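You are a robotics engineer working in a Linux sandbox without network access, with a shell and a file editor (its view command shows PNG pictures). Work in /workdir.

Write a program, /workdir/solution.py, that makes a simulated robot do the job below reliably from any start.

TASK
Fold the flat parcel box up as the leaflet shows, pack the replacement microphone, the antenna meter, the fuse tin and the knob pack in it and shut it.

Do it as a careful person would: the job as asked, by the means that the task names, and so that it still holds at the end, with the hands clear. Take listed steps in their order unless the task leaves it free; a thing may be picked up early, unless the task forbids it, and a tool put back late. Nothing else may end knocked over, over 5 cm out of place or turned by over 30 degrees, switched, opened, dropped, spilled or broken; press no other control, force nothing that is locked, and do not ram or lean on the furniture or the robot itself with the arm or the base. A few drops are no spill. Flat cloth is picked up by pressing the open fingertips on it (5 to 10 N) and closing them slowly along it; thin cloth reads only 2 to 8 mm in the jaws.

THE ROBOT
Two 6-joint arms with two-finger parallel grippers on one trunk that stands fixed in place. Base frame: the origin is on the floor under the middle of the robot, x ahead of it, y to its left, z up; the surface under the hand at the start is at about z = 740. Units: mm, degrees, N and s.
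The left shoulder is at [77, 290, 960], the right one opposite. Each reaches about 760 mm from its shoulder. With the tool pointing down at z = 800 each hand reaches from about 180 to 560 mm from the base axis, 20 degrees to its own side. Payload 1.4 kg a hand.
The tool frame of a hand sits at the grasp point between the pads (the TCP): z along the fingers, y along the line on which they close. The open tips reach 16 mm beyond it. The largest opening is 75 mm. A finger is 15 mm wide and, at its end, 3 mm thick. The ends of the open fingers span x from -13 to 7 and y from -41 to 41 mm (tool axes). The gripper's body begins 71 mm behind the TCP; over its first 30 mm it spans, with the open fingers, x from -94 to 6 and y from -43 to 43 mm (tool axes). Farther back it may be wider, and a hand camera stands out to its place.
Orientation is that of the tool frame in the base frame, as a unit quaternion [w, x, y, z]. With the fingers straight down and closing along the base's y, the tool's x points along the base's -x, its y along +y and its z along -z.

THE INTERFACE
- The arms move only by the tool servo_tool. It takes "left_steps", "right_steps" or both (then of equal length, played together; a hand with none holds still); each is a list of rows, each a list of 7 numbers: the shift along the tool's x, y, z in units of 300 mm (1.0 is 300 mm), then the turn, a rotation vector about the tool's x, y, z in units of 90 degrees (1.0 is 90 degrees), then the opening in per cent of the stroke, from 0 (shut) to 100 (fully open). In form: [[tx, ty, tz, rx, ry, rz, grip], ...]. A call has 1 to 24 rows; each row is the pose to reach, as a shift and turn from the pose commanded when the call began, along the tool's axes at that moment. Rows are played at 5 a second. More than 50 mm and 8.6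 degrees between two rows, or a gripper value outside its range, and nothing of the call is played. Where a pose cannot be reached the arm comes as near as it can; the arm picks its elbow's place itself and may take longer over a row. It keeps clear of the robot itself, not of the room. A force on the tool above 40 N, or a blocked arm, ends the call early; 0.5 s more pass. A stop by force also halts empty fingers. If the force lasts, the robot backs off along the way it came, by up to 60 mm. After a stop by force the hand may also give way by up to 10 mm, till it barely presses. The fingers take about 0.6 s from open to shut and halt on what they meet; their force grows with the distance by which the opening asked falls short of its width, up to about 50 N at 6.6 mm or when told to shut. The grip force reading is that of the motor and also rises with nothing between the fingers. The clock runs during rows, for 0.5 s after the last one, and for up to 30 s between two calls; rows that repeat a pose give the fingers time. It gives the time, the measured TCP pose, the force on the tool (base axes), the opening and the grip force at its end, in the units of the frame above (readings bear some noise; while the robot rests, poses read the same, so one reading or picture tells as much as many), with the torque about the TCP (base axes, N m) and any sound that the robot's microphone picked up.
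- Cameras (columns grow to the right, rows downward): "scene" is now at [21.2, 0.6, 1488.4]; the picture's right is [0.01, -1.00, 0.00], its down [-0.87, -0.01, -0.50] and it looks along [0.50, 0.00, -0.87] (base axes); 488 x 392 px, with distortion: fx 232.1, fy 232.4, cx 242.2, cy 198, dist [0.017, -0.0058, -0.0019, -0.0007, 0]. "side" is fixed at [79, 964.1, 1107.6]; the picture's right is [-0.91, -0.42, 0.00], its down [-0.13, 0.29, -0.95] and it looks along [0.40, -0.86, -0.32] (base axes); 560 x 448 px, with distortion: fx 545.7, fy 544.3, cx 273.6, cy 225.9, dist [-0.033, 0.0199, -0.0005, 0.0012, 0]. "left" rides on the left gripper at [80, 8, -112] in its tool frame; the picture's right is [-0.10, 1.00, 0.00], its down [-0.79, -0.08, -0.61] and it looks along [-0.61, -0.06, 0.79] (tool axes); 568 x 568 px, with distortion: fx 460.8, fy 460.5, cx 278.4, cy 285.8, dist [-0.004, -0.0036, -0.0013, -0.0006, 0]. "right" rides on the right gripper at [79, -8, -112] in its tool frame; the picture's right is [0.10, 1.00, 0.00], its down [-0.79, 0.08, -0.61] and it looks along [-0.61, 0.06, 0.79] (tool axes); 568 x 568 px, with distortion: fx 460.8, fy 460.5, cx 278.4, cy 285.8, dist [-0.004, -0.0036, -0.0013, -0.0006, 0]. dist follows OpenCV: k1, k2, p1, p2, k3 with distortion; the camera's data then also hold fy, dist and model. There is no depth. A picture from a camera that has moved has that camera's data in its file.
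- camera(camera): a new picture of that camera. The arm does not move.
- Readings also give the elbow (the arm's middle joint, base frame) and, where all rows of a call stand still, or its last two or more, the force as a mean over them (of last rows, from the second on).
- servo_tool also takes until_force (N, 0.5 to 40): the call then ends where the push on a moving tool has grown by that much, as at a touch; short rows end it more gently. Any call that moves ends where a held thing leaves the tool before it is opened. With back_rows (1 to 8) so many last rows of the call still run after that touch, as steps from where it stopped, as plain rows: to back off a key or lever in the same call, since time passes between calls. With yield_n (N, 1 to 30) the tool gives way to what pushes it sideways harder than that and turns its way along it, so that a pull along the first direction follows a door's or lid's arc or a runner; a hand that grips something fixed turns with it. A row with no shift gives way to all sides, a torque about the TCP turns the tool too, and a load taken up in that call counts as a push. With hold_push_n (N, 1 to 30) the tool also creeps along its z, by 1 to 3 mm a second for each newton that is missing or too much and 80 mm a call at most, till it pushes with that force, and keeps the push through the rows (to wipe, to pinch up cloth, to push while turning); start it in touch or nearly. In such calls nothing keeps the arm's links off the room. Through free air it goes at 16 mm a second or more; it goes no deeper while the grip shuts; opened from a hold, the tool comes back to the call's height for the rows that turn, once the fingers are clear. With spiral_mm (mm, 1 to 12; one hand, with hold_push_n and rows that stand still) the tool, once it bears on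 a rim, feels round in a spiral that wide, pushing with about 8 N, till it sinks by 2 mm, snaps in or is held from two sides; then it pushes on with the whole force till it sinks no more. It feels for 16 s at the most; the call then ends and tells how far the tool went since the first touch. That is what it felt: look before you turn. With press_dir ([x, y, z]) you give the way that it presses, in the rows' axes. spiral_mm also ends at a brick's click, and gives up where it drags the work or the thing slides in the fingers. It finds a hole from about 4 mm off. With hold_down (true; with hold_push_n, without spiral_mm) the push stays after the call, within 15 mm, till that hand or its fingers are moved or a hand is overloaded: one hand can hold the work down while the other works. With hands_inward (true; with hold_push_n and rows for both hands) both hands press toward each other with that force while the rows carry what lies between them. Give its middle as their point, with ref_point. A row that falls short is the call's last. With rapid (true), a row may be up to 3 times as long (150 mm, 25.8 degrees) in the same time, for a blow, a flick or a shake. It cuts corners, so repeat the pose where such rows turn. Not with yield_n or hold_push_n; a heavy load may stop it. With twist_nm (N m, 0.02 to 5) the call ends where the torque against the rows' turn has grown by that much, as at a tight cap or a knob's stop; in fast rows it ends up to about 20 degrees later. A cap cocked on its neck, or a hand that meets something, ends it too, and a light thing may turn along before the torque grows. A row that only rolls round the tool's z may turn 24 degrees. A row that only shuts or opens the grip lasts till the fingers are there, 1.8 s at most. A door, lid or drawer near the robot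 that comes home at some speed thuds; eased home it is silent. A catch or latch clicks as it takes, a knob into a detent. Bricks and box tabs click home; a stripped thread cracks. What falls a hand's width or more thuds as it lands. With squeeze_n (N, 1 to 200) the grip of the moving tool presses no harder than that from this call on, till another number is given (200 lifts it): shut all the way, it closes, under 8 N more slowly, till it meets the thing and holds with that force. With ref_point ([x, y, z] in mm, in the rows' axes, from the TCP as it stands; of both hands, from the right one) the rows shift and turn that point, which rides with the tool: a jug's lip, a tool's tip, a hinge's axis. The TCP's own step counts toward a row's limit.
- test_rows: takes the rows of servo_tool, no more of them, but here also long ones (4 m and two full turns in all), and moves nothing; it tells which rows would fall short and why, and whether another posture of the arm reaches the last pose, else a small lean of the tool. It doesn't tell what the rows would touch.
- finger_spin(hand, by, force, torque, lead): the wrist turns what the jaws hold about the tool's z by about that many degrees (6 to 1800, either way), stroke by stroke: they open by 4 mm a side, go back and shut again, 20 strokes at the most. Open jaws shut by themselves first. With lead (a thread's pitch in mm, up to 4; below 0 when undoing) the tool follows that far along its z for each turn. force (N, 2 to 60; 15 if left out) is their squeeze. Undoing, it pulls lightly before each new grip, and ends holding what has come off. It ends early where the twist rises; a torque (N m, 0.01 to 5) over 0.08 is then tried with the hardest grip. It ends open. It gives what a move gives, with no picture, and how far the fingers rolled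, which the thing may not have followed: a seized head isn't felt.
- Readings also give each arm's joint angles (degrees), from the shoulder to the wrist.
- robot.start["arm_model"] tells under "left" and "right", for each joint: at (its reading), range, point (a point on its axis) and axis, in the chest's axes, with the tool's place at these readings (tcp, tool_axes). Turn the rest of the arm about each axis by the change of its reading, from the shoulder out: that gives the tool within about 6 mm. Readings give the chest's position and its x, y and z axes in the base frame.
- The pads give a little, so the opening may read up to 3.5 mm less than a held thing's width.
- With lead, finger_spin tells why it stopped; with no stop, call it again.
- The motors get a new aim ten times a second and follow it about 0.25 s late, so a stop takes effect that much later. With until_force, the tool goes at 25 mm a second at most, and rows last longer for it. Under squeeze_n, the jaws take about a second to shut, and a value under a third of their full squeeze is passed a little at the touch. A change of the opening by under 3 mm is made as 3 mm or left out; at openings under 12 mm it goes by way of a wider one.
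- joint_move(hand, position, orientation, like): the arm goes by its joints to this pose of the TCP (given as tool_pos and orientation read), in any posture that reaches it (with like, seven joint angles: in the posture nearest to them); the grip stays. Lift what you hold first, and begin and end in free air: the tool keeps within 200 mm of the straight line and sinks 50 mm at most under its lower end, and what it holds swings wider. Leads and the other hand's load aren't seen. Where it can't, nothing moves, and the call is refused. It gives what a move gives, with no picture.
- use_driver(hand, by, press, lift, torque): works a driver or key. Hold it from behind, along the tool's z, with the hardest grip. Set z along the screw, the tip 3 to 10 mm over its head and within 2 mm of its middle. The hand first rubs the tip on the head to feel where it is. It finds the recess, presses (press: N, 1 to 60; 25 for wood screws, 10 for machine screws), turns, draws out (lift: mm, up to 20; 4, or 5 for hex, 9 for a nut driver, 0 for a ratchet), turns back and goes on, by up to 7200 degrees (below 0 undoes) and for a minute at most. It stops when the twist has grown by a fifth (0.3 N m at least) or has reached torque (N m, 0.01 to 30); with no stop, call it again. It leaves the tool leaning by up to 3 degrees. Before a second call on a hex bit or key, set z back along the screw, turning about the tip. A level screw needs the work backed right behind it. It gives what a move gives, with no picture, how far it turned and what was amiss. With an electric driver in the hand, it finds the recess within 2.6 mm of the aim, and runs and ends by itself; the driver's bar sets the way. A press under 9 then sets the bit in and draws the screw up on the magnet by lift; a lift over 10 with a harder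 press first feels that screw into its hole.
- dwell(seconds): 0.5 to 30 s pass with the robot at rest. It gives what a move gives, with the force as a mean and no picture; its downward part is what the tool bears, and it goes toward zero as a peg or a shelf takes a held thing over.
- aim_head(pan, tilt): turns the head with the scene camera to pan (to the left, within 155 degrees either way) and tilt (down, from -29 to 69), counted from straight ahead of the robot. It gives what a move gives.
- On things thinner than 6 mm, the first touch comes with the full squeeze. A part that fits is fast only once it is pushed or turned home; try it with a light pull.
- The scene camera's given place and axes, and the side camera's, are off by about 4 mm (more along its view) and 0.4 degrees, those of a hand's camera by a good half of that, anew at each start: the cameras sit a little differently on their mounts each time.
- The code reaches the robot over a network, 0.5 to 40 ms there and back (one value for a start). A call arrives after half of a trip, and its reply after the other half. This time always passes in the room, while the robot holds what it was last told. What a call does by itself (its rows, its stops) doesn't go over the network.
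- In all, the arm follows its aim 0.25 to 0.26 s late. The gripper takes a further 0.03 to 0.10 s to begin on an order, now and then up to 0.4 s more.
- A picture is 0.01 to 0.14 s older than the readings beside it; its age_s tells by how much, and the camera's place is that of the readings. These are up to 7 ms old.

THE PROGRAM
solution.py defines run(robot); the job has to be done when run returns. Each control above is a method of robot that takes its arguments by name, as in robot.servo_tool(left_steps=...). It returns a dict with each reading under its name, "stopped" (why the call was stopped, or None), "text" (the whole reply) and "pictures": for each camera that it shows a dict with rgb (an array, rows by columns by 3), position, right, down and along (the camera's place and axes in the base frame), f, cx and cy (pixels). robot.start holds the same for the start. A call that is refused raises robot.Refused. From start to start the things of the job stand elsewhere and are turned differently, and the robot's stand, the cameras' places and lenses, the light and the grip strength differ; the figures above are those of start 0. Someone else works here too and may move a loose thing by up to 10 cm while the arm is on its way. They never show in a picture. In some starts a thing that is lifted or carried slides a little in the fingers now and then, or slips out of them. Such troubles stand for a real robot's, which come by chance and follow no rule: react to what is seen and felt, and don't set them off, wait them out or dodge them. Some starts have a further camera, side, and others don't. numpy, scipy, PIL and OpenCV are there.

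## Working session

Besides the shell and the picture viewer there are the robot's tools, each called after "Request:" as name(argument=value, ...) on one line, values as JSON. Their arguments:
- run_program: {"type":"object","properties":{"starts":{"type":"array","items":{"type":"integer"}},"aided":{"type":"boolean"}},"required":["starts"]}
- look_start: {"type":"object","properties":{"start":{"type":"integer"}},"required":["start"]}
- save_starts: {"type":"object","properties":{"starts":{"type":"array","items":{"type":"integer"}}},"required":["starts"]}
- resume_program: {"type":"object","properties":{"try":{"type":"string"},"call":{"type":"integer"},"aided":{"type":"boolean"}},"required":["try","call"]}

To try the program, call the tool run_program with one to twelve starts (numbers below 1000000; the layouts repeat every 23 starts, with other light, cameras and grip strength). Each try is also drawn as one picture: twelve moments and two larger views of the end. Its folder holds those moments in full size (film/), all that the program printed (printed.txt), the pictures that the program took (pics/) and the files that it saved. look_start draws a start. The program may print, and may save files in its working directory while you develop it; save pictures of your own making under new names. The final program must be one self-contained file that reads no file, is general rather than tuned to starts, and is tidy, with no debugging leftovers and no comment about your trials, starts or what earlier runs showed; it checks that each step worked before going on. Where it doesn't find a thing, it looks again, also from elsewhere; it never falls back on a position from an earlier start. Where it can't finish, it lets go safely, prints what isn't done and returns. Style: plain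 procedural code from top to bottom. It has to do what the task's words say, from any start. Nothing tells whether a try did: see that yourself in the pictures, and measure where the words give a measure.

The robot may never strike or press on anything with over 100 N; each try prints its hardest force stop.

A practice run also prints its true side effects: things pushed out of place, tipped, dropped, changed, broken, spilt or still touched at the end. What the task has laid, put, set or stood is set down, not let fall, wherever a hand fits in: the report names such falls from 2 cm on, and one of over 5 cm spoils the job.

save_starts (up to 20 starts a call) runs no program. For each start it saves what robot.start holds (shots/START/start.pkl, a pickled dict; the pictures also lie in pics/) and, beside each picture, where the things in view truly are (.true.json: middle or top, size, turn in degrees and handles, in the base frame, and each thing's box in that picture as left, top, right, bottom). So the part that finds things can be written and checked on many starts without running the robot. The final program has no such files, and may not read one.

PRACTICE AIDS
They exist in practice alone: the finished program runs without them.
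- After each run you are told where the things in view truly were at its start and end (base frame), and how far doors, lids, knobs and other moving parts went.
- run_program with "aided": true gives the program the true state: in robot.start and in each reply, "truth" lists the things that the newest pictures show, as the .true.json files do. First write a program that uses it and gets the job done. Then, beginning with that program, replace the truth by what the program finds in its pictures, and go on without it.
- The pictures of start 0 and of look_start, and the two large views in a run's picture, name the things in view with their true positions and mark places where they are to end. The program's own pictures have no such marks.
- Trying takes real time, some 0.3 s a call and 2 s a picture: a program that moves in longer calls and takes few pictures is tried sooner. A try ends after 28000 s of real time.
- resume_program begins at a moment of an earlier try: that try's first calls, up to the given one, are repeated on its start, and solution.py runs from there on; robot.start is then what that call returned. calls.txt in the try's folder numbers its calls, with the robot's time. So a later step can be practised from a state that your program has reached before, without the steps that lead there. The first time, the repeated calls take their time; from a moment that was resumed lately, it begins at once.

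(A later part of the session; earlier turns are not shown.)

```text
truly, at the start (base frame, mm): flat parcel box middle [345.0, 142.0, 741.0], turned 35.0 degrees; replacement microphone middle [289.0, -78.0, 752.0], turned -84.0 degrees; flat parcel box inside top [344.0, 143.0, 743.0], turned 35.0 degrees; antenna meter middle [350.0, -187.0, 751.0], turned 59.0 degrees; fuse tin middle [517.0, -87.0, 749.0], turned 25.0 degrees; knob pack middle [634.0, -25.0, 750.0], turned -70.0 degrees; flat parcel box left side middle [241.0, 68.0, 741.0], turned to 0.0 degrees (shut 90.0, open 0.0); flat parcel box front wall middle [408.0, 52.0, 741.0], turned to -0.0 degrees (shut 90.0, open 0.0); flat parcel box left front ear middle [302.0, -17.0, 741.0], turned to -0.0 degrees (shut 90.0, open 0.0); flat parcel box back wall middle [281.0, 231.0, 741.0], turned to -0.0 degrees (shut 90.0, open 0.0); flat parcel box wall top middle [428.0, 24.0, 741.0], turned to -0.0 degrees (shut 90.0, open 0.0); flat parcel box left back ear middle [180.0, 155.0, 741.0], turned to 0.0 degrees (shut 90.0, open 0.0); flat parcel box inner wall middle [447.0, -3.0, 741.0], turned to -0.0 degrees (shut 90.0, open 0.0); flat parcel box right side middle [449.0, 215.0, 741.0], turned to -0.0 degrees (shut 90.0, open 0.0); flat parcel box right front ear middle [509.0, 129.0, 741.0], turned to -0.0 degrees (shut 90.0, open 0.0); flat parcel box right back ear middle [388.0, 301.0, 741.0], turned to 0.0 degrees (shut 90.0, open 0.0)
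truly, at the end (base frame, mm): flat parcel box middle [394.0, 62.0, 741.0], turned 5.0 degrees; replacement microphone middle [355.0, 34.0, 755.0], turned -86.0 degrees; flat parcel box inside top [394.0, 63.0, 743.0], turned 5.0 degrees; antenna meter middle [430.0, 95.0, 754.0], turned 94.0 degrees; fuse tin middle [342.0, 90.0, 752.0], turned 94.0 degrees; knob pack middle [447.0, 42.0, 753.0], turned -84.0 degrees; flat parcel box left back ear middle [321.0, 132.0, 772.0], turned to 89.6 degrees (shut 90.0, open 0.0); flat parcel box back wall middle [388.0, 140.0, 772.0], turned to 90.0 degrees (shut 90.0, open 0.0); flat parcel box right back ear middle [455.0, 143.0, 772.0], turned to 89.6 degrees (shut 90.0, open 0.0); flat parcel box left lid wing middle [302.0, 55.0, 778.0], turned to 88.4 degrees (shut 90.0, open 0.0)
truly, parts that move: flat parcel box left side turns from 90 (shut) to 0 (open) degrees: 0 at the start, 0 to 143.7 on the way, 89.3 at the end; flat parcel box front wall turns from 90 (shut) to 0 (open) degrees: -0 at the start, -1.9 to 90.7 on the way, 89.6 at the end; flat parcel box left front ear turns from 90 (shut) to 0 (open) degrees: -0 at the start, -16.4 to 151.4 on the way, 89.6 at the end; flat parcel box back wall turns from 90 (shut) to 0 (open) degrees: -0 at the start, -2 to 90.4 on the way, 90 at the end; flat parcel box wall top turns from 90 (shut) to 0 (open) degrees: -0 at the start, -0.2 to 100.8 on the way, 84.6 at the end; flat parcel box left back ear turns from 90 (shut) to 0 (open) degrees: 0 at the start, -16.6 to 151.1 on the way, 89.6 at the end; flat parcel box inner wall turns from 90 (shut) to 0 (open) degrees: -0 at the start, -0.2 to 110.7 on the way, 94.7 at the end; flat parcel box right side turns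 from 90 (shut) to 0 (open) degrees: -0 at the start, -0 to 144.5 on the way, 89 at the end

start 237: the program ran to its end; ended at 1373 s after 898 calls; force stops 0; side effects: none; picture: runs/068_start237/film.png
truly, at the start (base frame, mm): flat parcel box middle [440.0, 136.0, 741.0], turned 7.0 degrees; replacement microphone middle [419.0, -250.0, 752.0], turned -96.0 degrees; flat parcel box inside top [440.0, 138.0, 743.0], turned 7.0 degrees; antenna meter middle [541.0, -155.0, 751.0], turned 112.0 degrees; fuse tin middle [448.0, -146.0, 749.0], turned 87.0 degrees; knob pack middle [325.0, -83.0, 750.0], turned -172.0 degrees; flat parcel box left side middle [314.0, 121.0, 741.0], turned to 0.0 degrees (shut 90.0, open 0.0); flat parcel box left front ear middle [326.0, 17.0, 741.0], turned to -0.0 degrees (shut 90.0, open 0.0); flat parcel box inner wall middle [461.0, -40.0, 741.0], turned to -0.0 degrees (shut 90.0, open 0.0); flat parcel box left back ear middle [302.0, 226.0, 741.0], turned to 0.0 degrees (shut 90.0, open 0.0); flat parcel box wall top middle [457.0, -7.0, 741.0], turned to -0.0 degrees (shut 90.0, open 0.0); flat parcel box front wall middle [453.0, 27.0, 741.0], turned to -0.0 degrees (shut 90.0, open 0.0); flat parcel box back wall middle [427.0, 245.0, 741.0], turned to -0.0 degrees (shut 90.0, open 0.0); flat parcel box left lid wing middle [300.0, 339.0, 741.0], turned to 0.0 degrees (shut 90.0, open 0.0); flat parcel box lid middle [415.0, 349.0, 741.0], turned to 0.0 degrees (shut 90.0, open 0.0); flat parcel box right front ear middle [579.0, 47.0, 741.0], turned to -0.0 degrees (shut 90.0, open 0.0)
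truly, at the end (base frame, mm): flat parcel box middle [394.0, 67.0, 741.0], turned 5.0 degrees; replacement microphone middle [357.0, 44.0, 755.0], turned -86.0 degrees; flat parcel box inside top [394.0, 69.0, 743.0], turned 5.0 degrees; antenna meter middle [432.0, 104.0, 754.0], turned 94.0 degrees; fuse tin middle [338.0, 103.0, 752.0], turned 95.0 degrees; knob pack middle [444.0, 46.0, 753.0], turned 95.0 degrees; flat parcel box left back ear middle [321.0, 138.0, 772.0], turned to 89.6 degrees (shut 90.0, open 0.0); flat parcel box back wall middle [388.0, 146.0, 772.0], turned to 90.0 degrees (shut 90.0, open 0.0); flat parcel box right back ear middle [455.0, 149.0, 772.0], turned to 89.6 degrees (shut 90.0, open 0.0); flat parcel box left lid wing middle [302.0, 61.0, 779.0], turned to 88.7 degrees (shut 90.0, open 0.0); flat parcel box lid middle [394.0, 72.0, 802.0], turned to 90.4 degrees (shut 90.0, open 0.0); flat parcel box left side middle [298.0, 60.0, 772.0], turned to 89.3 degrees (shut 90.0, open 0.0)
truly, parts that move: flat parcel box left side turns from 90 (shut) to 0 (open) degrees: 0 at the start, 0 to 143.1 on the way, 89.3 at the end; flat parcel box left front ear turns from 90 (shut) to 0 (open) degrees: -0 at the start, -14.3 to 151.7 on the way, 89.6 at the end; flat parcel box inner wall turns from 90 (shut) to 0 (open) degrees: -0 at the start, -0 to 110.1 on the way, 95.9 at the end; flat parcel box left back ear turns from 90 (shut) to 0 (open) degrees: 0 at the start, -14.5 to 152.1 on the way, 89.6 at the end; flat parcel box wall top turns from 90 (shut) to 0 (open) degrees: -0 at the start, -0.2 to 98.2 on the way, 83.4 at the end; flat parcel box front wall turns from 90 (shut) to 0 (open) degrees: -0 at the start, -1.1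 to 90.7 on the way, 89.6 at the end; flat parcel box back wall turns from 90 (shut) to 0 (open) degrees: -0 at the start, -1.7 to 90.4 on the way, 90 at the end; flat parcel box left lid wing turns from 90 (shut) to 0 (open) degrees: 0 at the start, 0 to 153.6 on the way, 88.7 at the end

start 238: the program ran to its end; ended at 1504 s after 1000 calls; force stops 0; side effects: none; picture: runs/068_start238/film.png
truly, at the start (base frame, mm): flat parcel box middle [482.0, 272.0, 741.0], turned 7.0 degrees; replacement microphone middle [595.0, -14.0, 752.0], turned 81.0 degrees; flat parcel box inside top [482.0, 274.0, 743.0], turned 7.0 degrees; antenna meter middle [357.0, -163.0, 751.0], turned 149.0 degrees; fuse tin middle [638.0, -144.0, 749.0], turned 132.0 degrees; knob pack middle [505.0, -118.0, 750.0], turned -72.0 degrees; flat parcel box left front ear middle [368.0, 153.0, 741.0], turned to -0.0 degrees (shut 90.0, open 0.0); flat parcel box left side middle [356.0, 257.0, 741.0], turned to 0.0 degrees (shut 90.0, open 0.0); flat parcel box front wall middle [495.0, 163.0, 741.0], turned to -0.0 degrees (shut 90.0, open 0.0); flat parcel box wall top middle [498.0, 129.0, 741.0], turned to -0.0 degrees (shut 90.0, open 0.0); flat parcel box inner wall middle [502.0, 96.0, 741.0], turned to -0.0 degrees (shut 90.0, open 0.0); flat parcel box left back ear middle [344.0, 362.0, 741.0], turned to 0.0 degrees (shut 90.0, open 0.0); flat parcel box back wall middle [470.0, 381.0, 741.0], turned to -0.0 degrees (shut 90.0, open 0.0); flat parcel box right front ear middle [620.0, 182.0, 741.0], turned to -0.0 degrees (shut 90.0, open 0.0); flat parcel box left lid wing middle [343.0, 475.0, 741.0], turned to 0.0 degrees (shut 90.0, open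 0.0); flat parcel box right side middle [608.0, 286.0, 741.0], turned to -0.0 degrees (shut 90.0, open 0.0)
truly, at the end (base frame, mm): flat parcel box middle [393.0, 65.0, 741.0], turned 5.0 degrees; replacement microphone middle [349.0, 41.0, 755.0], turned 95.0 degrees; flat parcel box inside top [393.0, 66.0, 743.0], turned 5.0 degrees; antenna meter middle [426.0, 97.0, 754.0], turned 96.0 degrees; fuse tin middle [339.0, 94.0, 752.0], turned 95.0 degrees; knob pack middle [445.0, 44.0, 753.0], turned -84.0 degrees; flat parcel box left back ear middle [320.0, 135.0, 772.0], turned to 89.6 degrees (shut 90.0, open 0.0); flat parcel box back wall middle [387.0, 144.0, 772.0], turned to 88.0 degrees (shut 90.0, open 0.0); flat parcel box right back ear middle [454.0, 146.0, 772.0], turned to 89.6 degrees (shut 90.0, open 0.0); flat parcel box left lid wing middle [301.0, 61.0, 778.0], turned to 88.5 degrees (shut 90.0, open 0.0); flat parcel box lid middle [393.0, 72.0, 801.0], turned to 92.9 degrees (shut 90.0, open 0.0); flat parcel box left side middle [297.0, 57.0, 772.0], turned to 89.4 degrees (shut 90.0, open 0.0)
truly, parts that move: flat parcel box left front ear turns from 90 (shut) to 0 (open) degrees: -0 at the start, -13.6 to 151.4 on the way, 89.6 at the end; flat parcel box left side turns from 90 (shut) to 0 (open) degrees: 0 at the start, 0 to 142.7 on the way, 89.4 at the end; flat parcel box front wall turns from 90 (shut) to 0 (open) degrees: -0 at the start, -2.3 to 90.7 on the way, 89.6 at the end; flat parcel box wall top turns from 90 (shut) to 0 (open) degrees: -0 at the start, -1 to 107.3 on the way, 84.9 at the end; flat parcel box inner wall turns from 90 (shut) to 0 (open) degrees: -0 at the start, -1.3 to 109.1 on the way, 94.4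 at the end; flat parcel box left back ear turns from 90 (shut) to 0 (open) degrees: 0 at the start, -13.8 to 150.9 on the way, 89.6 at the end; flat parcel box back wall turns from 90 (shut) to 0 (open) degrees: -0 at the start, -2 to 90.4 on the way, 88 at the end; flat parcel box right front ear turns from 90 (shut) to 0 (open) degrees: -0 at the start, -16.1 to 150.6 on the way, 89.6 at the end

start 239: the program ran to its end; ended at 1386 s after 893 calls; force stops 0; side effects: none; picture: runs/068_start239/film.png
truly, at the start (base frame, mm): flat parcel box middle [395.0, 96.0, 741.0], turned 1.0 degrees; replacement microphone middle [210.0, -207.0, 752.0], turned -85.0 degrees; flat parcel box inside top [395.0, 98.0, 743.0], turned 1.0 degrees; antenna meter middle [361.0, -182.0, 751.0], turned -97.0 degrees; fuse tin middle [390.0, -312.0, 749.0], turned -36.0 degrees; knob pack middle [468.0, -173.0, 750.0], turned 159.0 degrees; flat parcel box left side middle [268.0, 93.0, 741.0], turned to 0.0 degrees (shut 90.0, open 0.0); flat parcel box left front ear middle [270.0, -12.0, 741.0], turned to -0.0 degrees (shut 90.0, open 0.0); flat parcel box left back ear middle [265.0, 198.0, 741.0], turned to 0.0 degrees (shut 90.0, open 0.0); flat parcel box front wall middle [398.0, -14.0, 741.0], turned to -0.0 degrees (shut 90.0, open 0.0); flat parcel box wall top middle [398.0, -48.0, 741.0], turned to -0.0 degrees (shut 90.0, open 0.0); flat parcel box back wall middle [392.0, 206.0, 741.0], turned to -0.0 degrees (shut 90.0, open 0.0); flat parcel box inner wall middle [399.0, -81.0, 741.0], turned to -0.0 degrees (shut 90.0, open 0.0); flat parcel box left lid wing middle [275.0, 311.0, 741.0], turned to 0.0 degrees (shut 90.0,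 open 0.0); flat parcel box right side middle [522.0, 99.0, 741.0], turned to -0.0 degrees (shut 90.0, open 0.0); flat parcel box right front ear middle [524.0, -6.0, 741.0], turned to -0.0 degrees (shut 90.0, open 0.0)
truly, at the end (base frame, mm): flat parcel box middle [393.0, 67.0, 741.0], turned 5.0 degrees; replacement microphone middle [356.0, 42.0, 755.0], turned -84.0 degrees; flat parcel box inside top [393.0, 69.0, 743.0], turned 5.0 degrees; antenna meter middle [429.0, 102.0, 754.0], turned -85.0 degrees; fuse tin middle [344.0, 95.0, 752.0], turned -85.0 degrees; knob pack middle [440.0, 44.0, 753.0], turned 95.0 degrees; flat parcel box left back ear middle [320.0, 137.0, 772.0], turned to 89.7 degrees (shut 90.0, open 0.0); flat parcel box back wall middle [387.0, 147.0, 772.0], turned to 88.0 degrees (shut 90.0, open 0.0); flat parcel box right back ear middle [454.0, 148.0, 772.0], turned to 89.7 degrees (shut 90.0, open 0.0); flat parcel box left lid wing middle [301.0, 63.0, 777.0], turned to 88.4 degrees (shut 90.0, open 0.0); flat parcel box lid middle [393.0, 74.0, 801.0], turned to 93.3 degrees (shut 90.0, open 0.0); flat parcel box left side middle [297.0, 59.0, 772.0], turned to 89.5 degrees (shut 90.0, open 0.0)
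truly, parts that move: flat parcel box left side turns from 90 (shut) to 0 (open) degrees: 0 at the start, 0 to 144.8 on the way, 89.5 at the end; flat parcel box left front ear turns from 90 (shut) to 0 (open) degrees: -0 at the start, -19 to 151.3 on the way, 89.6 at the end; flat parcel box left back ear turns from 90 (shut) to 0 (open) degrees: 0 at the start, -19.2 to 151.9 on the way, 89.7 at the end; flat parcel box front wall turns from 90 (shut) to 0 (open) degrees: -0 at the start, -2.1 to 90.7 on the way, 89.6 at the end; flat parcel box wall top turns from 90 (shut) to 0 (open) degrees: -0 at the start, -0.2 to 99.4 on the way, 83.4 at the end; flat parcel box back wall turns from 90 (shut) to 0 (open) degrees: -0 at the start, -1.8 to 90.4 on the way, 88 at the end; flat parcel box inner wall turns from 90 (shut) to 0 (open) degrees: -0 at the start, -0.1 to 109.3 on the way, 95.9 at the end; flat parcel box left lid wing turns from 90 (shut) to 0 (open) degrees: 0 at the start, 0 to 152.9 on the way, 88.4 at the end

start 240: the program ran to its end; ended at 1374 s after 870 calls; force stops 0; side effects: none; picture: runs/068_start240/film.png
truly, at the start (base frame, mm): flat parcel box middle [393.0, 198.0, 741.0], turned 11.0 degrees; replacement microphone middle [582.0, -169.0, 752.0], turned 170.0 degrees; flat parcel box inside top [393.0, 200.0, 743.0], turned 11.0 degrees; antenna meter middle [353.0, -225.0, 751.0], turned 90.0 degrees; fuse tin middle [458.0, -130.0, 749.0], turned 138.0 degrees; knob pack middle [464.0, -236.0, 750.0], turned 13.0 degrees; flat parcel box left front ear middle [289.0, 71.0, 741.0], turned to -0.0 degrees (shut 90.0, open 0.0); flat parcel box front wall middle [414.0, 91.0, 741.0], turned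 to -0.0 degrees (shut 90.0, open 0.0); flat parcel box wall top middle [421.0, 57.0, 741.0], turned to -0.0 degrees (shut 90.0, open 0.0); flat parcel box inner wall middle [427.0, 25.0, 741.0], turned to -0.0 degrees (shut 90.0, open 0.0); flat parcel box left side middle [269.0, 174.0, 741.0], turned to -0.0 degrees (shut 90.0, open 0.0); flat parcel box left back ear middle [249.0, 278.0, 741.0], turned to 0.0 degrees (shut 90.0, open 0.0); flat parcel box right front ear middle [538.0, 119.0, 741.0], turned to -0.0 degrees (shut 90.0, open 0.0); flat parcel box back wall middle [373.0, 306.0, 741.0], turned to -0.0 degrees (shut 90.0, open 0.0); flat parcel box right side middle [518.0, 222.0, 741.0], turned to -0.0 degrees (shut 90.0, open 0.0); flat parcel box right back ear middle [498.0, 326.0, 741.0], turned to 0.0 degrees (shut 90.0, open 0.0)
truly, at the end (base frame, mm): flat parcel box middle [390.0, 71.0, 741.0], turned 5.0 degrees; replacement microphone middle [356.0, 50.0, 755.0], turned 95.0 degrees; flat parcel box inside top [390.0, 72.0, 743.0], turned 5.0 degrees; antenna meter middle [422.0, 105.0, 754.0], turned 94.0 degrees; fuse tin middle [341.0, 101.0, 752.0], turned 95.0 degrees; knob pack middle [435.0, 53.0, 753.0], turned 95.0 degrees; flat parcel box left back ear middle [317.0, 141.0, 772.0], turned to 89.6 degrees (shut 90.0, open 0.0); flat parcel box back wall middle [384.0, 150.0, 772.0], turned to 90.0 degrees (shut 90.0, open 0.0); flat parcel box right back ear middle [451.0, 152.0, 772.0], turned to 89.6 degrees (shut 90.0, open 0.0); flat parcel box left lid wing middle [298.0, 65.0, 778.0], turned to 89.0 degrees (shut 90.0, open 0.0); flat parcel box lid middle [390.0, 76.0, 801.0], turned to 91.2 degrees (shut 90.0, open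 0.0); flat parcel box left side middle [294.0, 63.0, 772.0], turned to 89.3 degrees (shut 90.0, open 0.0)
truly, parts that move: flat parcel box left front ear turns from 90 (shut) to 0 (open) degrees: -0 at the start, -18.6 to 151.9 on the way, 89.6 at the end; flat parcel box front wall turns from 90 (shut) to 0 (open) degrees: -0 at the start, -1.3 to 90.6 on the way, 89.6 at the end; flat parcel box wall top turns from 90 (shut) to 0 (open) degrees: -0 at the start, -0.2 to 107.3 on the way, 83.7 at the end; flat parcel box inner wall turns from 90 (shut) to 0 (open) degrees: -0 at the start, -0.3 to 109.1 on the way, 95.6 at the end; flat parcel box left side turns from 90 (shut) to 0 (open) degrees: -0 at the start, -0 to 144.6 on the way, 89.3 at the end; flat parcel box left back ear turns from 90 (shut) to 0 (open) degrees: 0 at the start, -18.8 to 151.3 on the way, 89.6 at the end; flat parcel box right front ear turns from 90 (shut) to 0 (open) degrees: -0 at the start, -17.6 to 151.7 on the way, 89.6 at the end; flat parcel box back wall turns from 90 (shut) to 0 (open) degrees: -0 at the start, -1.6 to 90.4 on the way, 90 at the end

start 241: the program ran to its end; ended at 1443 s after 939 calls; force stops 0; side effects: none; picture: runs/068_start241/film.png
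truly, at the start (base frame, mm): flat parcel box middle [356.0, 226.0, 741.0], turned 2.0 degrees; replacement microphone middle [261.0, -29.0, 752.0], turned 133.0 degrees; flat parcel box inside top [356.0, 228.0, 743.0], turned 2.0 degrees; antenna meter middle [286.0, -146.0, 751.0], turned -143.0 degrees; fuse tin middle [421.0, -62.0, 749.0], turned 86.0 degrees; knob pack middle [507.0, -37.0, 750.0], turned -170.0 degrees; flat parcel box front wall middle [360.0, 116.0, 741.0], turned to -0.0 degrees (shut 90.0, open 0.0); flat parcel box left side middle [229.0, 222.0, 741.0], turned to 0.0 degrees (shut 90.0, open 0.0); flat parcel box back wall middle [353.0, 336.0, 741.0], turned to -0.0 degrees (shut 90.0, open 0.0); flat parcel box wall top middle [361.0, 82.0, 741.0], turned to -0.0 degrees (shut 90.0, open 0.0); flat parcel box left front ear middle [233.0, 117.0, 741.0], turned to -0.0 degrees (shut 90.0, open 0.0); flat parcel box right side middle [483.0, 230.0, 741.0], turned to -0.0 degrees (shut 90.0, open 0.0); flat parcel box left back ear middle [226.0, 327.0, 741.0], turned to 0.0 degrees (shut 90.0, open 0.0); flat parcel box inner wall middle [362.0, 49.0, 741.0], turned to -0.0 degrees (shut 90.0, open 0.0); flat parcel box right front ear middle [486.0, 125.0, 741.0], turned to -0.0 degrees (shut 90.0, open 0.0); flat parcel box right back ear middle [480.0, 335.0, 741.0], turned to 0.0 degrees (shut 90.0, open 0.0)
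truly, at the end (base frame, mm): flat parcel box middle [383.0, 63.0, 741.0], turned 5.0 degrees; replacement microphone middle [343.0, 39.0, 755.0], turned 96.0 degrees; flat parcel box inside top [383.0, 65.0, 743.0], turned 5.0 degrees; antenna meter middle [419.0, 96.0, 754.0], turned 94.0 degrees; fuse tin middle [338.0, 98.0, 752.0], turned 96.0 degrees; knob pack middle [437.0, 47.0, 753.0], turned 96.0 degrees; flat parcel box left back ear middle [309.0, 132.0, 772.0], turned to 89.6 degrees (shut 90.0, open 0.0); flat parcel box back wall middle [376.0, 142.0, 772.0], turned to 90.0 degrees (shut 90.0, open 0.0); flat parcel box right back ear middle [444.0, 144.0, 772.0], turned to 89.6 degrees (shut 90.0, open 0.0); flat parcel box left lid wing middle [291.0, 56.0, 778.0], turned to 88.9 degrees (shut 90.0, open 0.0); flat parcel box lid middle [383.0, 68.0, 801.0], turned to 90.8 degrees (shut 90.0, open 0.0); flat parcel box left side middle [287.0, 54.0, 772.0], turned to 89.3 degrees (shut 90.0, open 0.0)
truly, parts that move: flat parcel box front wall turns from 90 (shut) to 0 (open) degrees: -0 at the start, -3.1 to 90.6 on the way, 89.6 at the end; flat parcel box left side turns from 90 (shut) to 0 (open) degrees: 0 at the start, 0 to 143.7 on the way, 89.3 at the end; flat parcel box back wall turns from 90 (shut) to 0 (open) degrees: -0 at the start, -2.2 to 90.4 on the way, 90 at the end; flat parcel box wall top turns from 90 (shut) to 0 (open) degrees: -0 at the start, -1.5 to 98.2 on the way, 83.1 at the end; flat parcel box left front ear turns from 90 (shut) to 0 (open) degrees: -0 at the start, -16.5 to 151.8 on the way, 89.6 at the end; flat parcel box right side turns from 90 (shut) to 0 (open) degrees: -0 at the start, -0 to 143.5 on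 the way, 88.9 at the end; flat parcel box left back ear turns from 90 (shut) to 0 (open) degrees: 0 at the start, -16.8 to 151.1 on the way, 89.6 at the end; flat parcel box inner wall turns from 90 (shut) to 0 (open) degrees: -0 at the start, -0.8 to 108.9 on the way, 96.2 at the end
```

```bash
cd /workdir; for d in runs/068_start*; do echo "$d: $(cat $d/printed.txt | head -3)"; done; ls runs/068_start230 runs/068_start230/film; cat ends.py
```

```text
runs/068_start230: 
runs/068_start231: 
runs/068_start232: 
runs/068_start233: 
runs/068_start234: 
runs/068_start235: 
runs/068_start236: 
runs/068_start237: 
runs/068_start238: 
runs/068_start239: 
runs/068_start240: 
runs/068_start241: 
runs/068_start230:
calls.txt
film
film.png
pics
printed.txt
solution.py

runs/068_start230/film:
00_0s.png
01_53s.png
02_101s.png
03_155s.png
04_233s.png
05_362s.png
06_555s.png
07_685s.png
08_842s.png
09_1040s.png
10_1325s.png
11_1450s.png
import pickle, sys, glob, numpy as np, cv2
tiles=[]
for d in sorted(glob.glob('runs/%s_start*'%sys.argv[1]),key=lambda d:int(d.split('start')[1])):
    L=pickle.load(open(d+'/log.pkl','rb'))
    e=[x for x in L if x['cam']=='scene'][-1]; p=e['pic']; c=np.r_[e['box'][:2],770]-np.array(p['position'])
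    x=p['cx']+p['f']*(c@p['right'])/(c@p['along']); y=p['cy']+p['f']*(c@p['down'])/(c@p['along'])
    im=cv2.getRectSubPix(np.ascontiguousarray(p['rgb']),(84,84),(float(x),float(y))); im=cv2.resize(im,None,fx=3.5,fy=3.5,interpolation=cv2.INTER_CUBIC)
    cv2.putText(im,d.split('start')[1],(5,20),0,.7,(255,0,0),2); tiles.append(im)
while len(tiles)%4: tiles.append(0*tiles[0])
cv2.imwrite('v/a.png',np.vstack([np.hstack(tiles[i:i+4]) for i in range(0,len(tiles),4)])[...,::-1])
```

View /workdir/runs/068_start236/film.png

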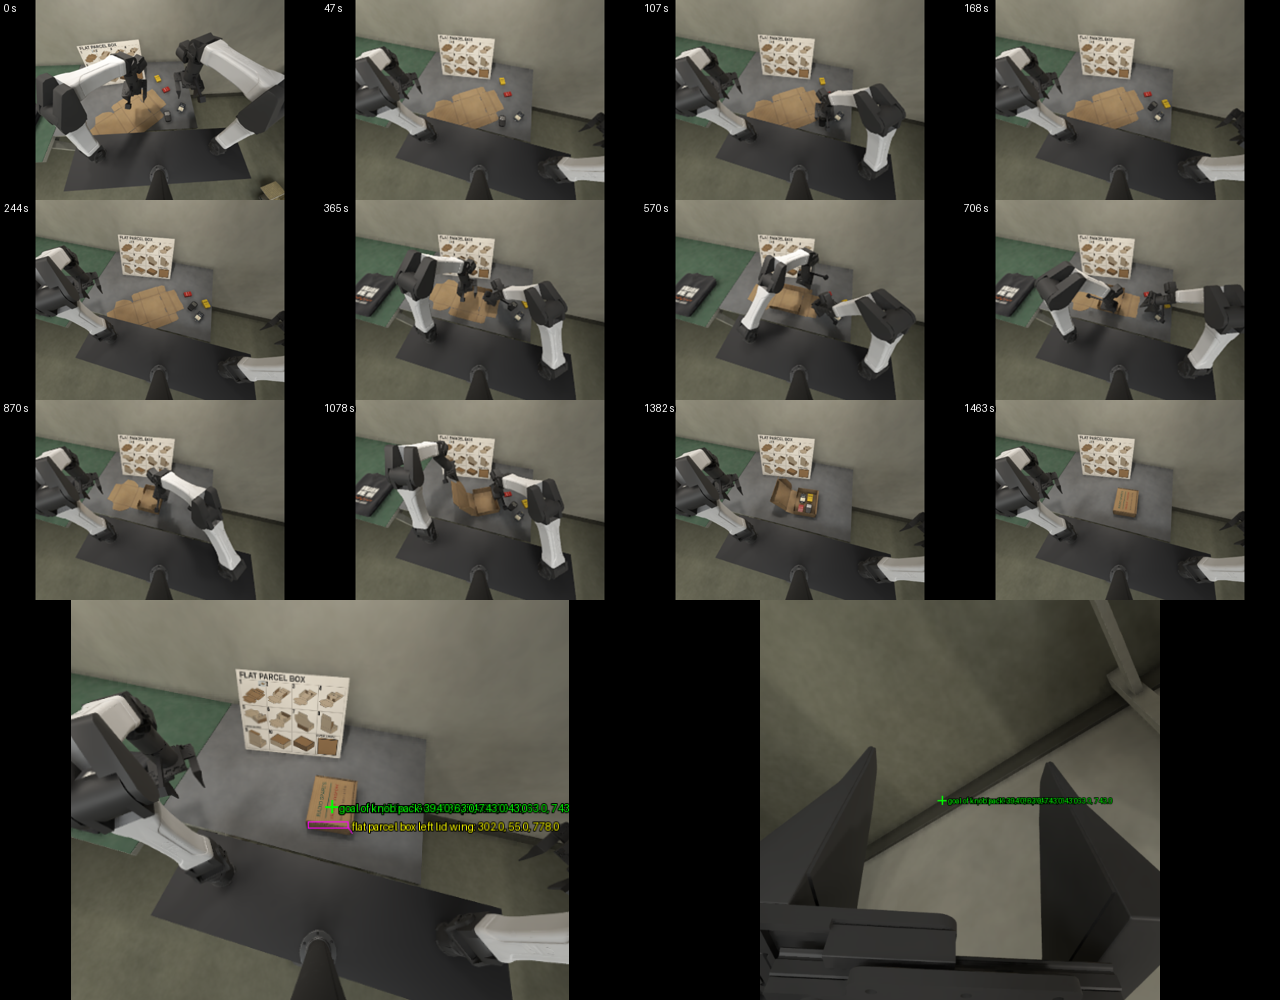

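```bash
cd /workdir; ls runs/068_start230/pics | tail -6; cat > ends2.py <<'P'
import sys, glob, json, numpy as np, cv2
tiles=[]
for d in sorted(glob.glob('runs/%s_start*'%sys.argv[1]),key=lambda d:int(d.split('start')[1])):
    f=sorted(glob.glob(d+'/film/*.png'))[-1]; im=cv2.imread(f)
    b=im.astype(float); m=((b[...,2]-b[...,0])/(b.mean(-1)+15)>.4).astype(np.uint8); m[:150]=0; m[260:]=0; m[:,:200]=0; m[:,340:]=0
    n,l,s,c=cv2.connectedComponentsWithStats(m); x,y=c[1+s[1:,4].argmax()]
    t=cv2.resize(cv2.getRectSubPix(im,(84,84),(float(x),float(y))),None,fx=3.5,fy=3.5,interpolation=cv2.INTER_CUBIC)
    cv2.putText(t,d.split('start')[1],(5,20),0,.7,(0,0,255),2); tiles.append(t)
while len(tiles)%4: tiles.append(0*tiles[0])
cv2.imwrite('v/a.png',np.vstack([np.hstack(tiles[i:i+4]) for i in range(0,len(tiles),4)]))
P
python ends2.py 068
```

```text
960_scene.json
960_scene.png
965_right.json
965_right.png
989_right.json
989_right.png
```

View /workdir/v/a.png

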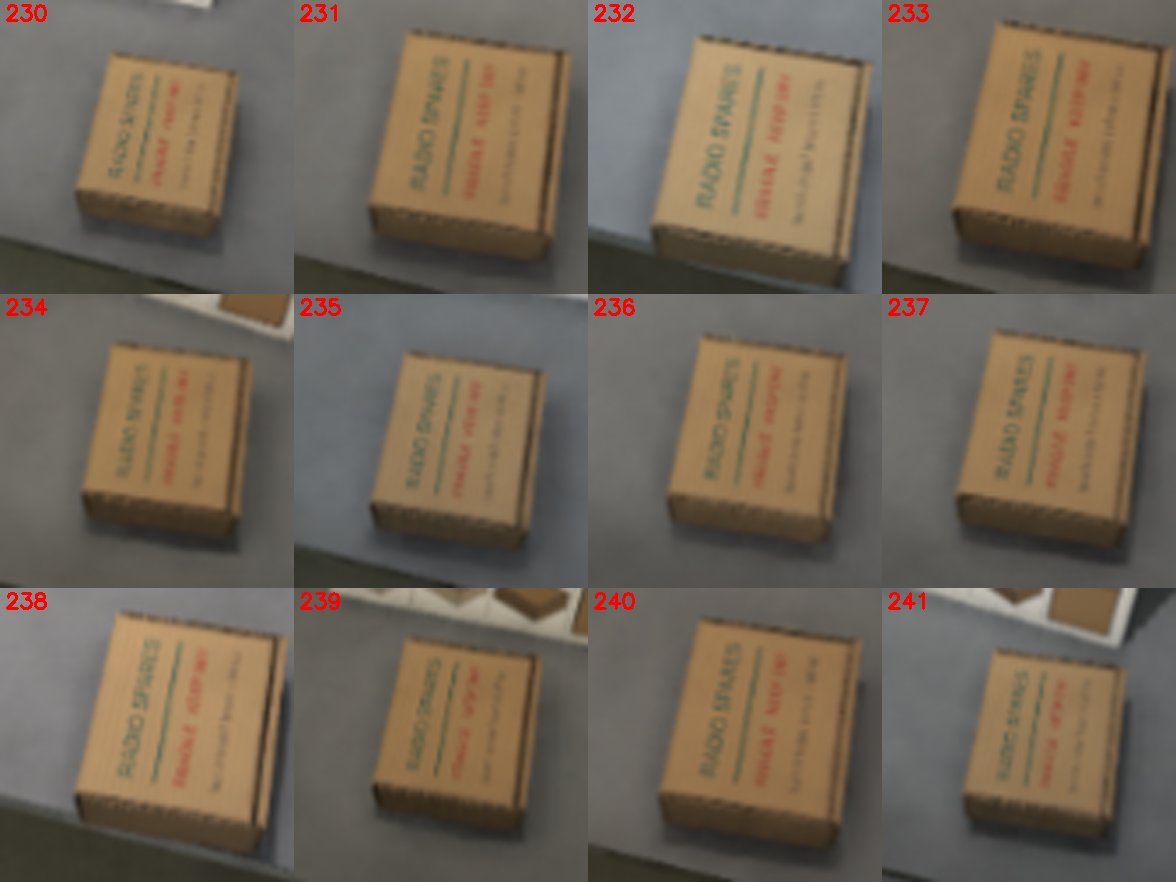

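```bash
cd /workdir; cmp final.py solution.py && echo same; grep -n -i -E "start [0-9]|trial |debug|truth|aided|open\(|pickle|TODO|import " solution.py; grep -n "#" solution.py | grep -v "# ------" | cut -c1-150; tail -42 solution.py
```

```text
same
2:import cv2
3:import numpy as np
4:from scipy.ndimage import gaussian_filter, gaussian_filter1d, map_coordinates
5:from scipy.optimize import least_squares
6:from scipy.spatial import cKDTree
7:from scipy.spatial.transform import Rotation
821:                      - 1e-3 * np.abs(trial - before).sum() for trial in trials]
15:STIFFNESS = np.array([80., 80, 80, 10, 10, 10])      # N m per radian
16:FRICTION = np.array([.47, 1.3, .85, .8, .8, .8])     # degrees by which a joint trails its aim
18:TIP = np.array([.5, 0, 16])                          # middle of the finger ends, tool frame
105:S = {}       # the robot, its newest readings and what is known of the room
106:ARM = {}     # for each hand: its calibration and what it was last told
332:# Box frame: u away from the robot, v toward the lid, z up from the table.
333:# Each panel: its parent, a point of its crease, the crease's axis and its outline on the flat blank.
415:NAILS = np.array([[5.9, -39.2, 15], [5.9, 39.2, 15]])      # the open fingers' corners that the camera sees
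877:# Each thing: its length, width and height, the outline of its body and that of a pale patch on its top.
885:ITEMS = dict(SHAPES)      # the same for the things as they lie now
1231:VIEWS = {       # place looked at (u, v), then spin, pitch and roll of the hand
1413:PINCHES = [(16, 10, -4), (20, 13, -5.5), (20, 11, -3), (24, 15, -4.5)]      # press, squeeze and the hand's first tilt
1465:SIDE_GRIPS = [(w, v) for w in (-1, 1) for v in (20, 0, 40, -20, -40)]      # the camera's side, the place on the wall
1652:# The outer fingertip's way (v and height) and the hand's lean, as the front wall is raised and the inner one rolled in.
1771:LID_GRIP = ([-15, 319, 0], [.34, -.94, 0], -X)      # on the flat blank: the place, the fingers' way, the camera's side
2002:PAD = np.array([-2., 0, 8])         # the point between the pads that holds a thing's middle
2003:OVER = 82.                          # how high a thing is lifted to pass over the box's walls
2005:READY = {**dict.fromkeys(NAMES[1:], 90), 'back': 25, 'lid': 30, 'flap': 58}       # the box when it is packed
        for name in [name for name in loose if floor_under(S['items'][name])]:
            tries[name] += 1
            if lies_packed(name) and (lies_neatly(name) or tries[name] > 2 or not plan_move(name, slots(name), ('right',))):
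                S['packed'].add(name)
    raise GiveUp('not all the things could be packed')


# ---------------------------------------------------------------- the job

def get_ready():
    survey()
    foot = np.interp([60, 300], S['leaflet'][:, 1], S['leaflet'][:, 0]).min()
    S.update(work=np.array([np.clip(foot - 180, 384, 396), 175, 0.]), packed=set())


def withdraw():
    """Set down whatever is held, open the fingers and take the hands away."""
    for hand in SIDE:
        try:
            if opening(hand) > 12 and S['read'][hand + '_gripper_force'] > 15:
                move(hand, (np.r_[where(hand)[:2], TABLE + 8], None), step=5)
            if where(hand)[2] < TABLE + 130 or opening(hand) < 12:
                let_go(hand, min(75, opening(hand) + 25))
            park(hand)
        except Exception as reason:
            print('The %s hand could not be taken away: %s.' % (hand, reason))


STEPS = [(get_ready, 'finding the box'), (clear_table, 'making room'), (fold_sides, 'folding the sides'),
         (fold_ears, 'folding the ears'), (fold_front, 'folding the front wall'), (fold_lid, 'folding the lid'),
         (pack, 'packing'), (shut_lid, 'shutting the box')]


def run(robot):
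    begin(robot)
    for index, (step, title) in enumerate(STEPS):
        try:
            step()
        except Exception as reason:
            print('Stopped: %s. Not done: %s.' % (reason, ', '.join(title for _, title in STEPS[index:])))
            break
    withdraw()
```

Request:
run_program(starts=[242,243,244,245,246,247,248,249,250,251,252,313], aided=false)

```text
start 242: the program ran to its end; ended at 1423 s after 928 calls; force stops 0; side effects: none; picture: runs/069_start242/film.png
truly, at the start (base frame, mm): flat parcel box middle [361.0, 144.0, 741.0], turned 7.0 degrees; replacement microphone middle [268.0, -166.0, 752.0], turned -169.0 degrees; flat parcel box inside top [361.0, 146.0, 743.0], turned 7.0 degrees; antenna meter middle [364.0, -201.0, 751.0], turned 177.0 degrees; fuse tin middle [603.0, -184.0, 749.0], turned 133.0 degrees; knob pack middle [491.0, -189.0, 750.0], turned 86.0 degrees; flat parcel box left side middle [235.0, 128.0, 741.0], turned to 0.0 degrees (shut 90.0, open 0.0); flat parcel box front wall middle [376.0, 35.0, 741.0], turned to -0.0 degrees (shut 90.0, open 0.0); flat parcel box left front ear middle [249.0, 24.0, 741.0], turned to -0.0 degrees (shut 90.0, open 0.0); flat parcel box wall top middle [380.0, 2.0, 741.0], turned to -0.0 degrees (shut 90.0, open 0.0); flat parcel box back wall middle [347.0, 253.0, 741.0], turned to -0.0 degrees (shut 90.0, open 0.0); flat parcel box left back ear middle [222.0, 232.0, 741.0], turned to 0.0 degrees (shut 90.0, open 0.0); flat parcel box inner wall middle [384.0, -31.0, 741.0], turned to -0.0 degrees (shut 90.0, open 0.0); flat parcel box right side middle [488.0, 161.0, 741.0], turned to -0.0 degrees (shut 90.0, open 0.0); flat parcel box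 right front ear middle [501.0, 57.0, 741.0], turned to -0.0 degrees (shut 90.0, open 0.0); flat parcel box right back ear middle [474.0, 265.0, 741.0], turned to 0.0 degrees (shut 90.0, open 0.0)
truly, at the end (base frame, mm): flat parcel box middle [396.0, 71.0, 741.0], turned 4.0 degrees; replacement microphone middle [358.0, 49.0, 755.0], turned 94.0 degrees; flat parcel box inside top [396.0, 73.0, 743.0], turned 4.0 degrees; antenna meter middle [433.0, 104.0, 754.0], turned 94.0 degrees; fuse tin middle [338.0, 105.0, 752.0], turned 94.0 degrees; knob pack middle [446.0, 51.0, 753.0], turned 94.0 degrees; flat parcel box left back ear middle [323.0, 142.0, 772.0], turned to 89.6 degrees (shut 90.0, open 0.0); flat parcel box back wall middle [390.0, 150.0, 772.0], turned to 89.8 degrees (shut 90.0, open 0.0); flat parcel box right back ear middle [458.0, 151.0, 772.0], turned to 89.6 degrees (shut 90.0, open 0.0); flat parcel box left lid wing middle [303.0, 66.0, 779.0], turned to 88.5 degrees (shut 90.0, open 0.0); flat parcel box lid middle [395.0, 76.0, 802.0], turned to 90.3 degrees (shut 90.0, open 0.0); flat parcel box left side middle [299.0, 64.0, 772.0], turned to 89.2 degrees (shut 90.0, open 0.0)
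truly, parts that move: flat parcel box left side turns from 90 (shut) to 0 (open) degrees: 0 at the start, 0 to 142.9 on the way, 89.2 at the end; flat parcel box front wall turns from 90 (shut) to 0 (open) degrees: -0 at the start, -0.6 to 90.8 on the way, 89.6 at the end; flat parcel box left front ear turns from 90 (shut) to 0 (open) degrees: -0 at the start, -13.9 to 151.7 on the way, 89.6 at the end; flat parcel box wall top turns from 90 (shut) to 0 (open) degrees: -0 at the start, -0.2 to 108 on the way, 84.4 at the end; flat parcel box back wall turns from 90 (shut) to 0 (open) degrees: -0 at the start, -1.9 to 90.4 on the way, 89.8 at the end; flat parcel box left back ear turns from 90 (shut) to 0 (open) degrees: 0 at the start, -14.1 to 151.5 on the way, 89.6 at the end; flat parcel box inner wall turns from 90 (shut) to 0 (open) degrees: -0 at the start, -0.2 to 110.4 on the way, 94.9 at the end; flat parcel box right side turns from 90 (shut) to 0 (open) degrees: -0 at the start, -0 to 144.3 on the way, 89 at the end

start 243: the program ran to its end; ended at 681 s after 396 calls; force stops 0; side effects: none; picture: runs/069_start243/film.png
truly, at the start (base frame, mm): flat parcel box middle [429.0, 348.0, 741.0], turned 17.0 degrees; replacement microphone middle [309.0, 97.0, 752.0], turned 22.0 degrees; flat parcel box inside top [429.0, 350.0, 743.0], turned 17.0 degrees; antenna meter middle [335.0, -125.0, 751.0], turned -153.0 degrees; fuse tin middle [335.0, -30.0, 749.0], turned 6.0 degrees; knob pack middle [446.0, -101.0, 750.0], turned 20.0 degrees; flat parcel box left front ear middle [337.0, 211.0, 741.0], turned to -0.0 degrees (shut 90.0, open 0.0); flat parcel box left side middle [307.0, 312.0, 741.0], turned to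 0.0 degrees (shut 90.0, open 0.0); flat parcel box front wall middle [460.0, 243.0, 741.0], turned to -0.0 degrees (shut 90.0, open 0.0); flat parcel box left back ear middle [277.0, 413.0, 741.0], turned to 0.0 degrees (shut 90.0, open 0.0); flat parcel box wall top middle [470.0, 211.0, 741.0], turned to -0.0 degrees (shut 90.0, open 0.0); flat parcel box inner wall middle [479.0, 179.0, 741.0], turned to -0.0 degrees (shut 90.0, open 0.0); flat parcel box back wall middle [398.0, 454.0, 741.0], turned to -0.0 degrees (shut 90.0, open 0.0); flat parcel box left lid wing middle [256.0, 524.0, 741.0], turned to 0.0 degrees (shut 90.0, open 0.0); flat parcel box right front ear middle [581.0, 284.0, 741.0], turned to -0.0 degrees (shut 90.0, open 0.0); flat parcel box right side middle [551.0, 385.0, 741.0], turned to -0.0 degrees (shut 90.0, open 0.0)
truly, at the end (base frame, mm): flat parcel box middle [429.0, 348.0, 741.0], turned 17.0 degrees; replacement microphone middle [398.0, 19.0, 752.0], turned 31.0 degrees; flat parcel box inside top [429.0, 350.0, 743.0], turned 17.0 degrees; antenna meter middle [335.0, -125.0, 751.0], turned -153.0 degrees; fuse tin middle [530.0, -100.0, 749.0], turned -90.0 degrees; knob pack middle [446.0, -101.0, 750.0], turned 20.0 degrees; flat parcel box left back ear middle [277.0, 413.0, 741.0], turned to 0.0 degrees (shut 90.0, open 0.0); flat parcel box left lid wing middle [256.0, 524.0, 741.0], turned to 0.0 degrees (shut 90.0, open 0.0); flat parcel box lid middle [368.0, 554.0, 741.0], turned to 0.0 degrees (shut 90.0, open 0.0); flat parcel box back wall middle [398.0, 454.0, 741.0], turned to -0.0 degrees (shut 90.0, open 0.0); flat parcel box left side middle [307.0, 312.0, 741.0], turned to 0.0 degrees (shut 90.0,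 open 0.0); flat parcel box lid flap middle [340.0, 650.0, 741.0], turned to -0.0 degrees (shut 90.0, open 0.0); flat parcel box left front ear middle [337.0, 211.0, 741.0], turned to -0.0 degrees (shut 90.0, open 0.0); flat parcel box right lid wing middle [478.0, 590.0, 741.0], turned to 0.0 degrees (shut 90.0, open 0.0); flat parcel box right back ear middle [521.0, 485.0, 741.0], turned to 0.0 degrees (shut 90.0, open 0.0); flat parcel box front wall middle [460.0, 243.0, 741.0], turned to -0.0 degrees (shut 90.0, open 0.0)
truly, parts that move: flat parcel box left front ear turns from 90 (shut) to 0 (open) degrees: -0 at the start, -0 to -0 on the way, -0 at the end; flat parcel box left side turns from 90 (shut) to 0 (open) degrees: 0 at the start, 0 to 0 on the way, 0 at the end; flat parcel box front wall turns from 90 (shut) to 0 (open) degrees: -0 at the start, -0 to -0 on the way, -0 at the end; flat parcel box left back ear turns from 90 (shut) to 0 (open) degrees: 0 at the start, 0 to 0 on the way, 0 at the end; flat parcel box wall top turns from 90 (shut) to 0 (open) degrees: -0 at the start, -0 to -0 on the way, -0 at the end; flat parcel box inner wall turns from 90 (shut) to 0 (open) degrees: -0 at the start, -0 to -0 on the way, -0 at the end; flat parcel box back wall turns from 90 (shut) to 0 (open) degrees: -0 at the start, -0 to -0 on the way, -0 at the end; flat parcel box left lid wing turns from 90 (shut) to 0 (open) degrees: 0 at the start, 0 to 0 on the way, 0 at the end
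Stopped: there is no room to fold the box. Not done: making room, folding the sides, folding the ears, folding the front wall, folding the lid, packing, shutting the box.

start 244: the program ran to its end; ended at 1792 s after 1234 calls; force stops 0; side effects: none; picture: runs/069_start244/film.png
truly, at the start (base frame, mm): flat parcel box middle [488.0, 291.0, 741.0], turned 19.0 degrees; replacement microphone middle [410.0, -54.0, 752.0], turned 62.0 degrees; flat parcel box inside top [488.0, 293.0, 743.0], turned 19.0 degrees; antenna meter middle [684.0, -102.0, 751.0], turned 68.0 degrees; fuse tin middle [649.0, 29.0, 749.0], turned -142.0 degrees; knob pack middle [546.0, 7.0, 750.0], turned -72.0 degrees; flat parcel box left side middle [368.0, 250.0, 741.0], turned to 0.0 degrees (shut 90.0, open 0.0); flat parcel box left back ear middle [334.0, 349.0, 741.0], turned to 0.0 degrees (shut 90.0, open 0.0); flat parcel box left front ear middle [402.0, 150.0, 741.0], turned to -0.0 degrees (shut 90.0, open 0.0); flat parcel box back wall middle [453.0, 395.0, 741.0], turned to -0.0 degrees (shut 90.0, open 0.0); flat parcel box left lid wing middle [308.0, 460.0, 741.0], turned to 0.0 degrees (shut 90.0, open 0.0); flat parcel box front wall middle [524.0, 187.0, 741.0], turned to -0.0 degrees (shut 90.0, open 0.0); flat parcel box wall top middle [535.0, 155.0, 741.0], turned to -0.0 degrees (shut 90.0, open 0.0); flat parcel box lid middle [419.0, 494.0, 741.0], turned to 0.0 degrees (shut 90.0, open 0.0); flat parcel box inner wall middle [546.0, 124.0, 741.0], turned to -0.0 degrees (shut 90.0, open 0.0); flat parcel box right side middle [609.0, 332.0, 741.0], turned to -0.0 degrees (shut 90.0, open 0.0)
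truly, at the end (base frame, mm): flat parcel box middle [393.0, 63.0, 741.0], turned 4.0 degrees; replacement microphone middle [353.0, 37.0, 755.0], turned 95.0 degrees; flat parcel box inside top [393.0, 65.0, 743.0], turned 4.0 degrees; antenna meter middle [428.0, 96.0, 754.0], turned 94.0 degrees; fuse tin middle [348.0, 93.0, 752.0], turned -86.0 degrees; knob pack middle [443.0, 44.0, 753.0], turned -86.0 degrees; flat parcel box left back ear middle [320.0, 134.0, 772.0], turned to 89.6 degrees (shut 90.0, open 0.0); flat parcel box back wall middle [387.0, 143.0, 772.0], turned to 88.0 degrees (shut 90.0, open 0.0); flat parcel box right back ear middle [454.0, 144.0, 772.0], turned to 89.6 degrees (shut 90.0, open 0.0); flat parcel box left lid wing middle [300.0, 61.0, 778.0], turned to 88.3 degrees (shut 90.0, open 0.0); flat parcel box lid middle [392.0, 71.0, 801.0], turned to 93.1 degrees (shut 90.0, open 0.0); flat parcel box left side middle [296.0, 56.0, 772.0], turned to 89.4 degrees (shut 90.0, open 0.0)
truly, parts that move: flat parcel box left side turns from 90 (shut) to 0 (open) degrees: 0 at the start, 0 to 143.8 on the way, 89.4 at the end; flat parcel box left back ear turns from 90 (shut) to 0 (open) degrees: 0 at the start, -16.6 to 151.6 on the way, 89.6 at the end; flat parcel box left front ear turns from 90 (shut) to 0 (open) degrees: -0 at the start, -16.4 to 152.4 on the way, 89.6 at the end; flat parcel box back wall turns from 90 (shut) to 0 (open) degrees: -0 at the start, -1.5 to 89.3 on the way, 88 at the end; flat parcel box left lid wing turns from 90 (shut) to 0 (open) degrees: 0 at the start, -0.2 to 153.3 on the way, 88.3 at the end; flat parcel box front wall turns from 90 (shut) to 0 (open) degrees: -0 at the start, -1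 to 90.5 on the way, 89.6 at the end; flat parcel box wall top turns from 90 (shut) to 0 (open) degrees: -0 at the start, -0.6 to 103 on the way, 84.3 at the end; flat parcel box lid turns from 90 (shut) to 0 (open) degrees: 0 at the start, -0.3 to 93.1 on the way, 93.1 at the end

start 245: the program ran to its end; ended at 1550 s after 1038 calls; force stops 1, the hardest at 40 N; side effects: none; picture: runs/069_start245/film.png
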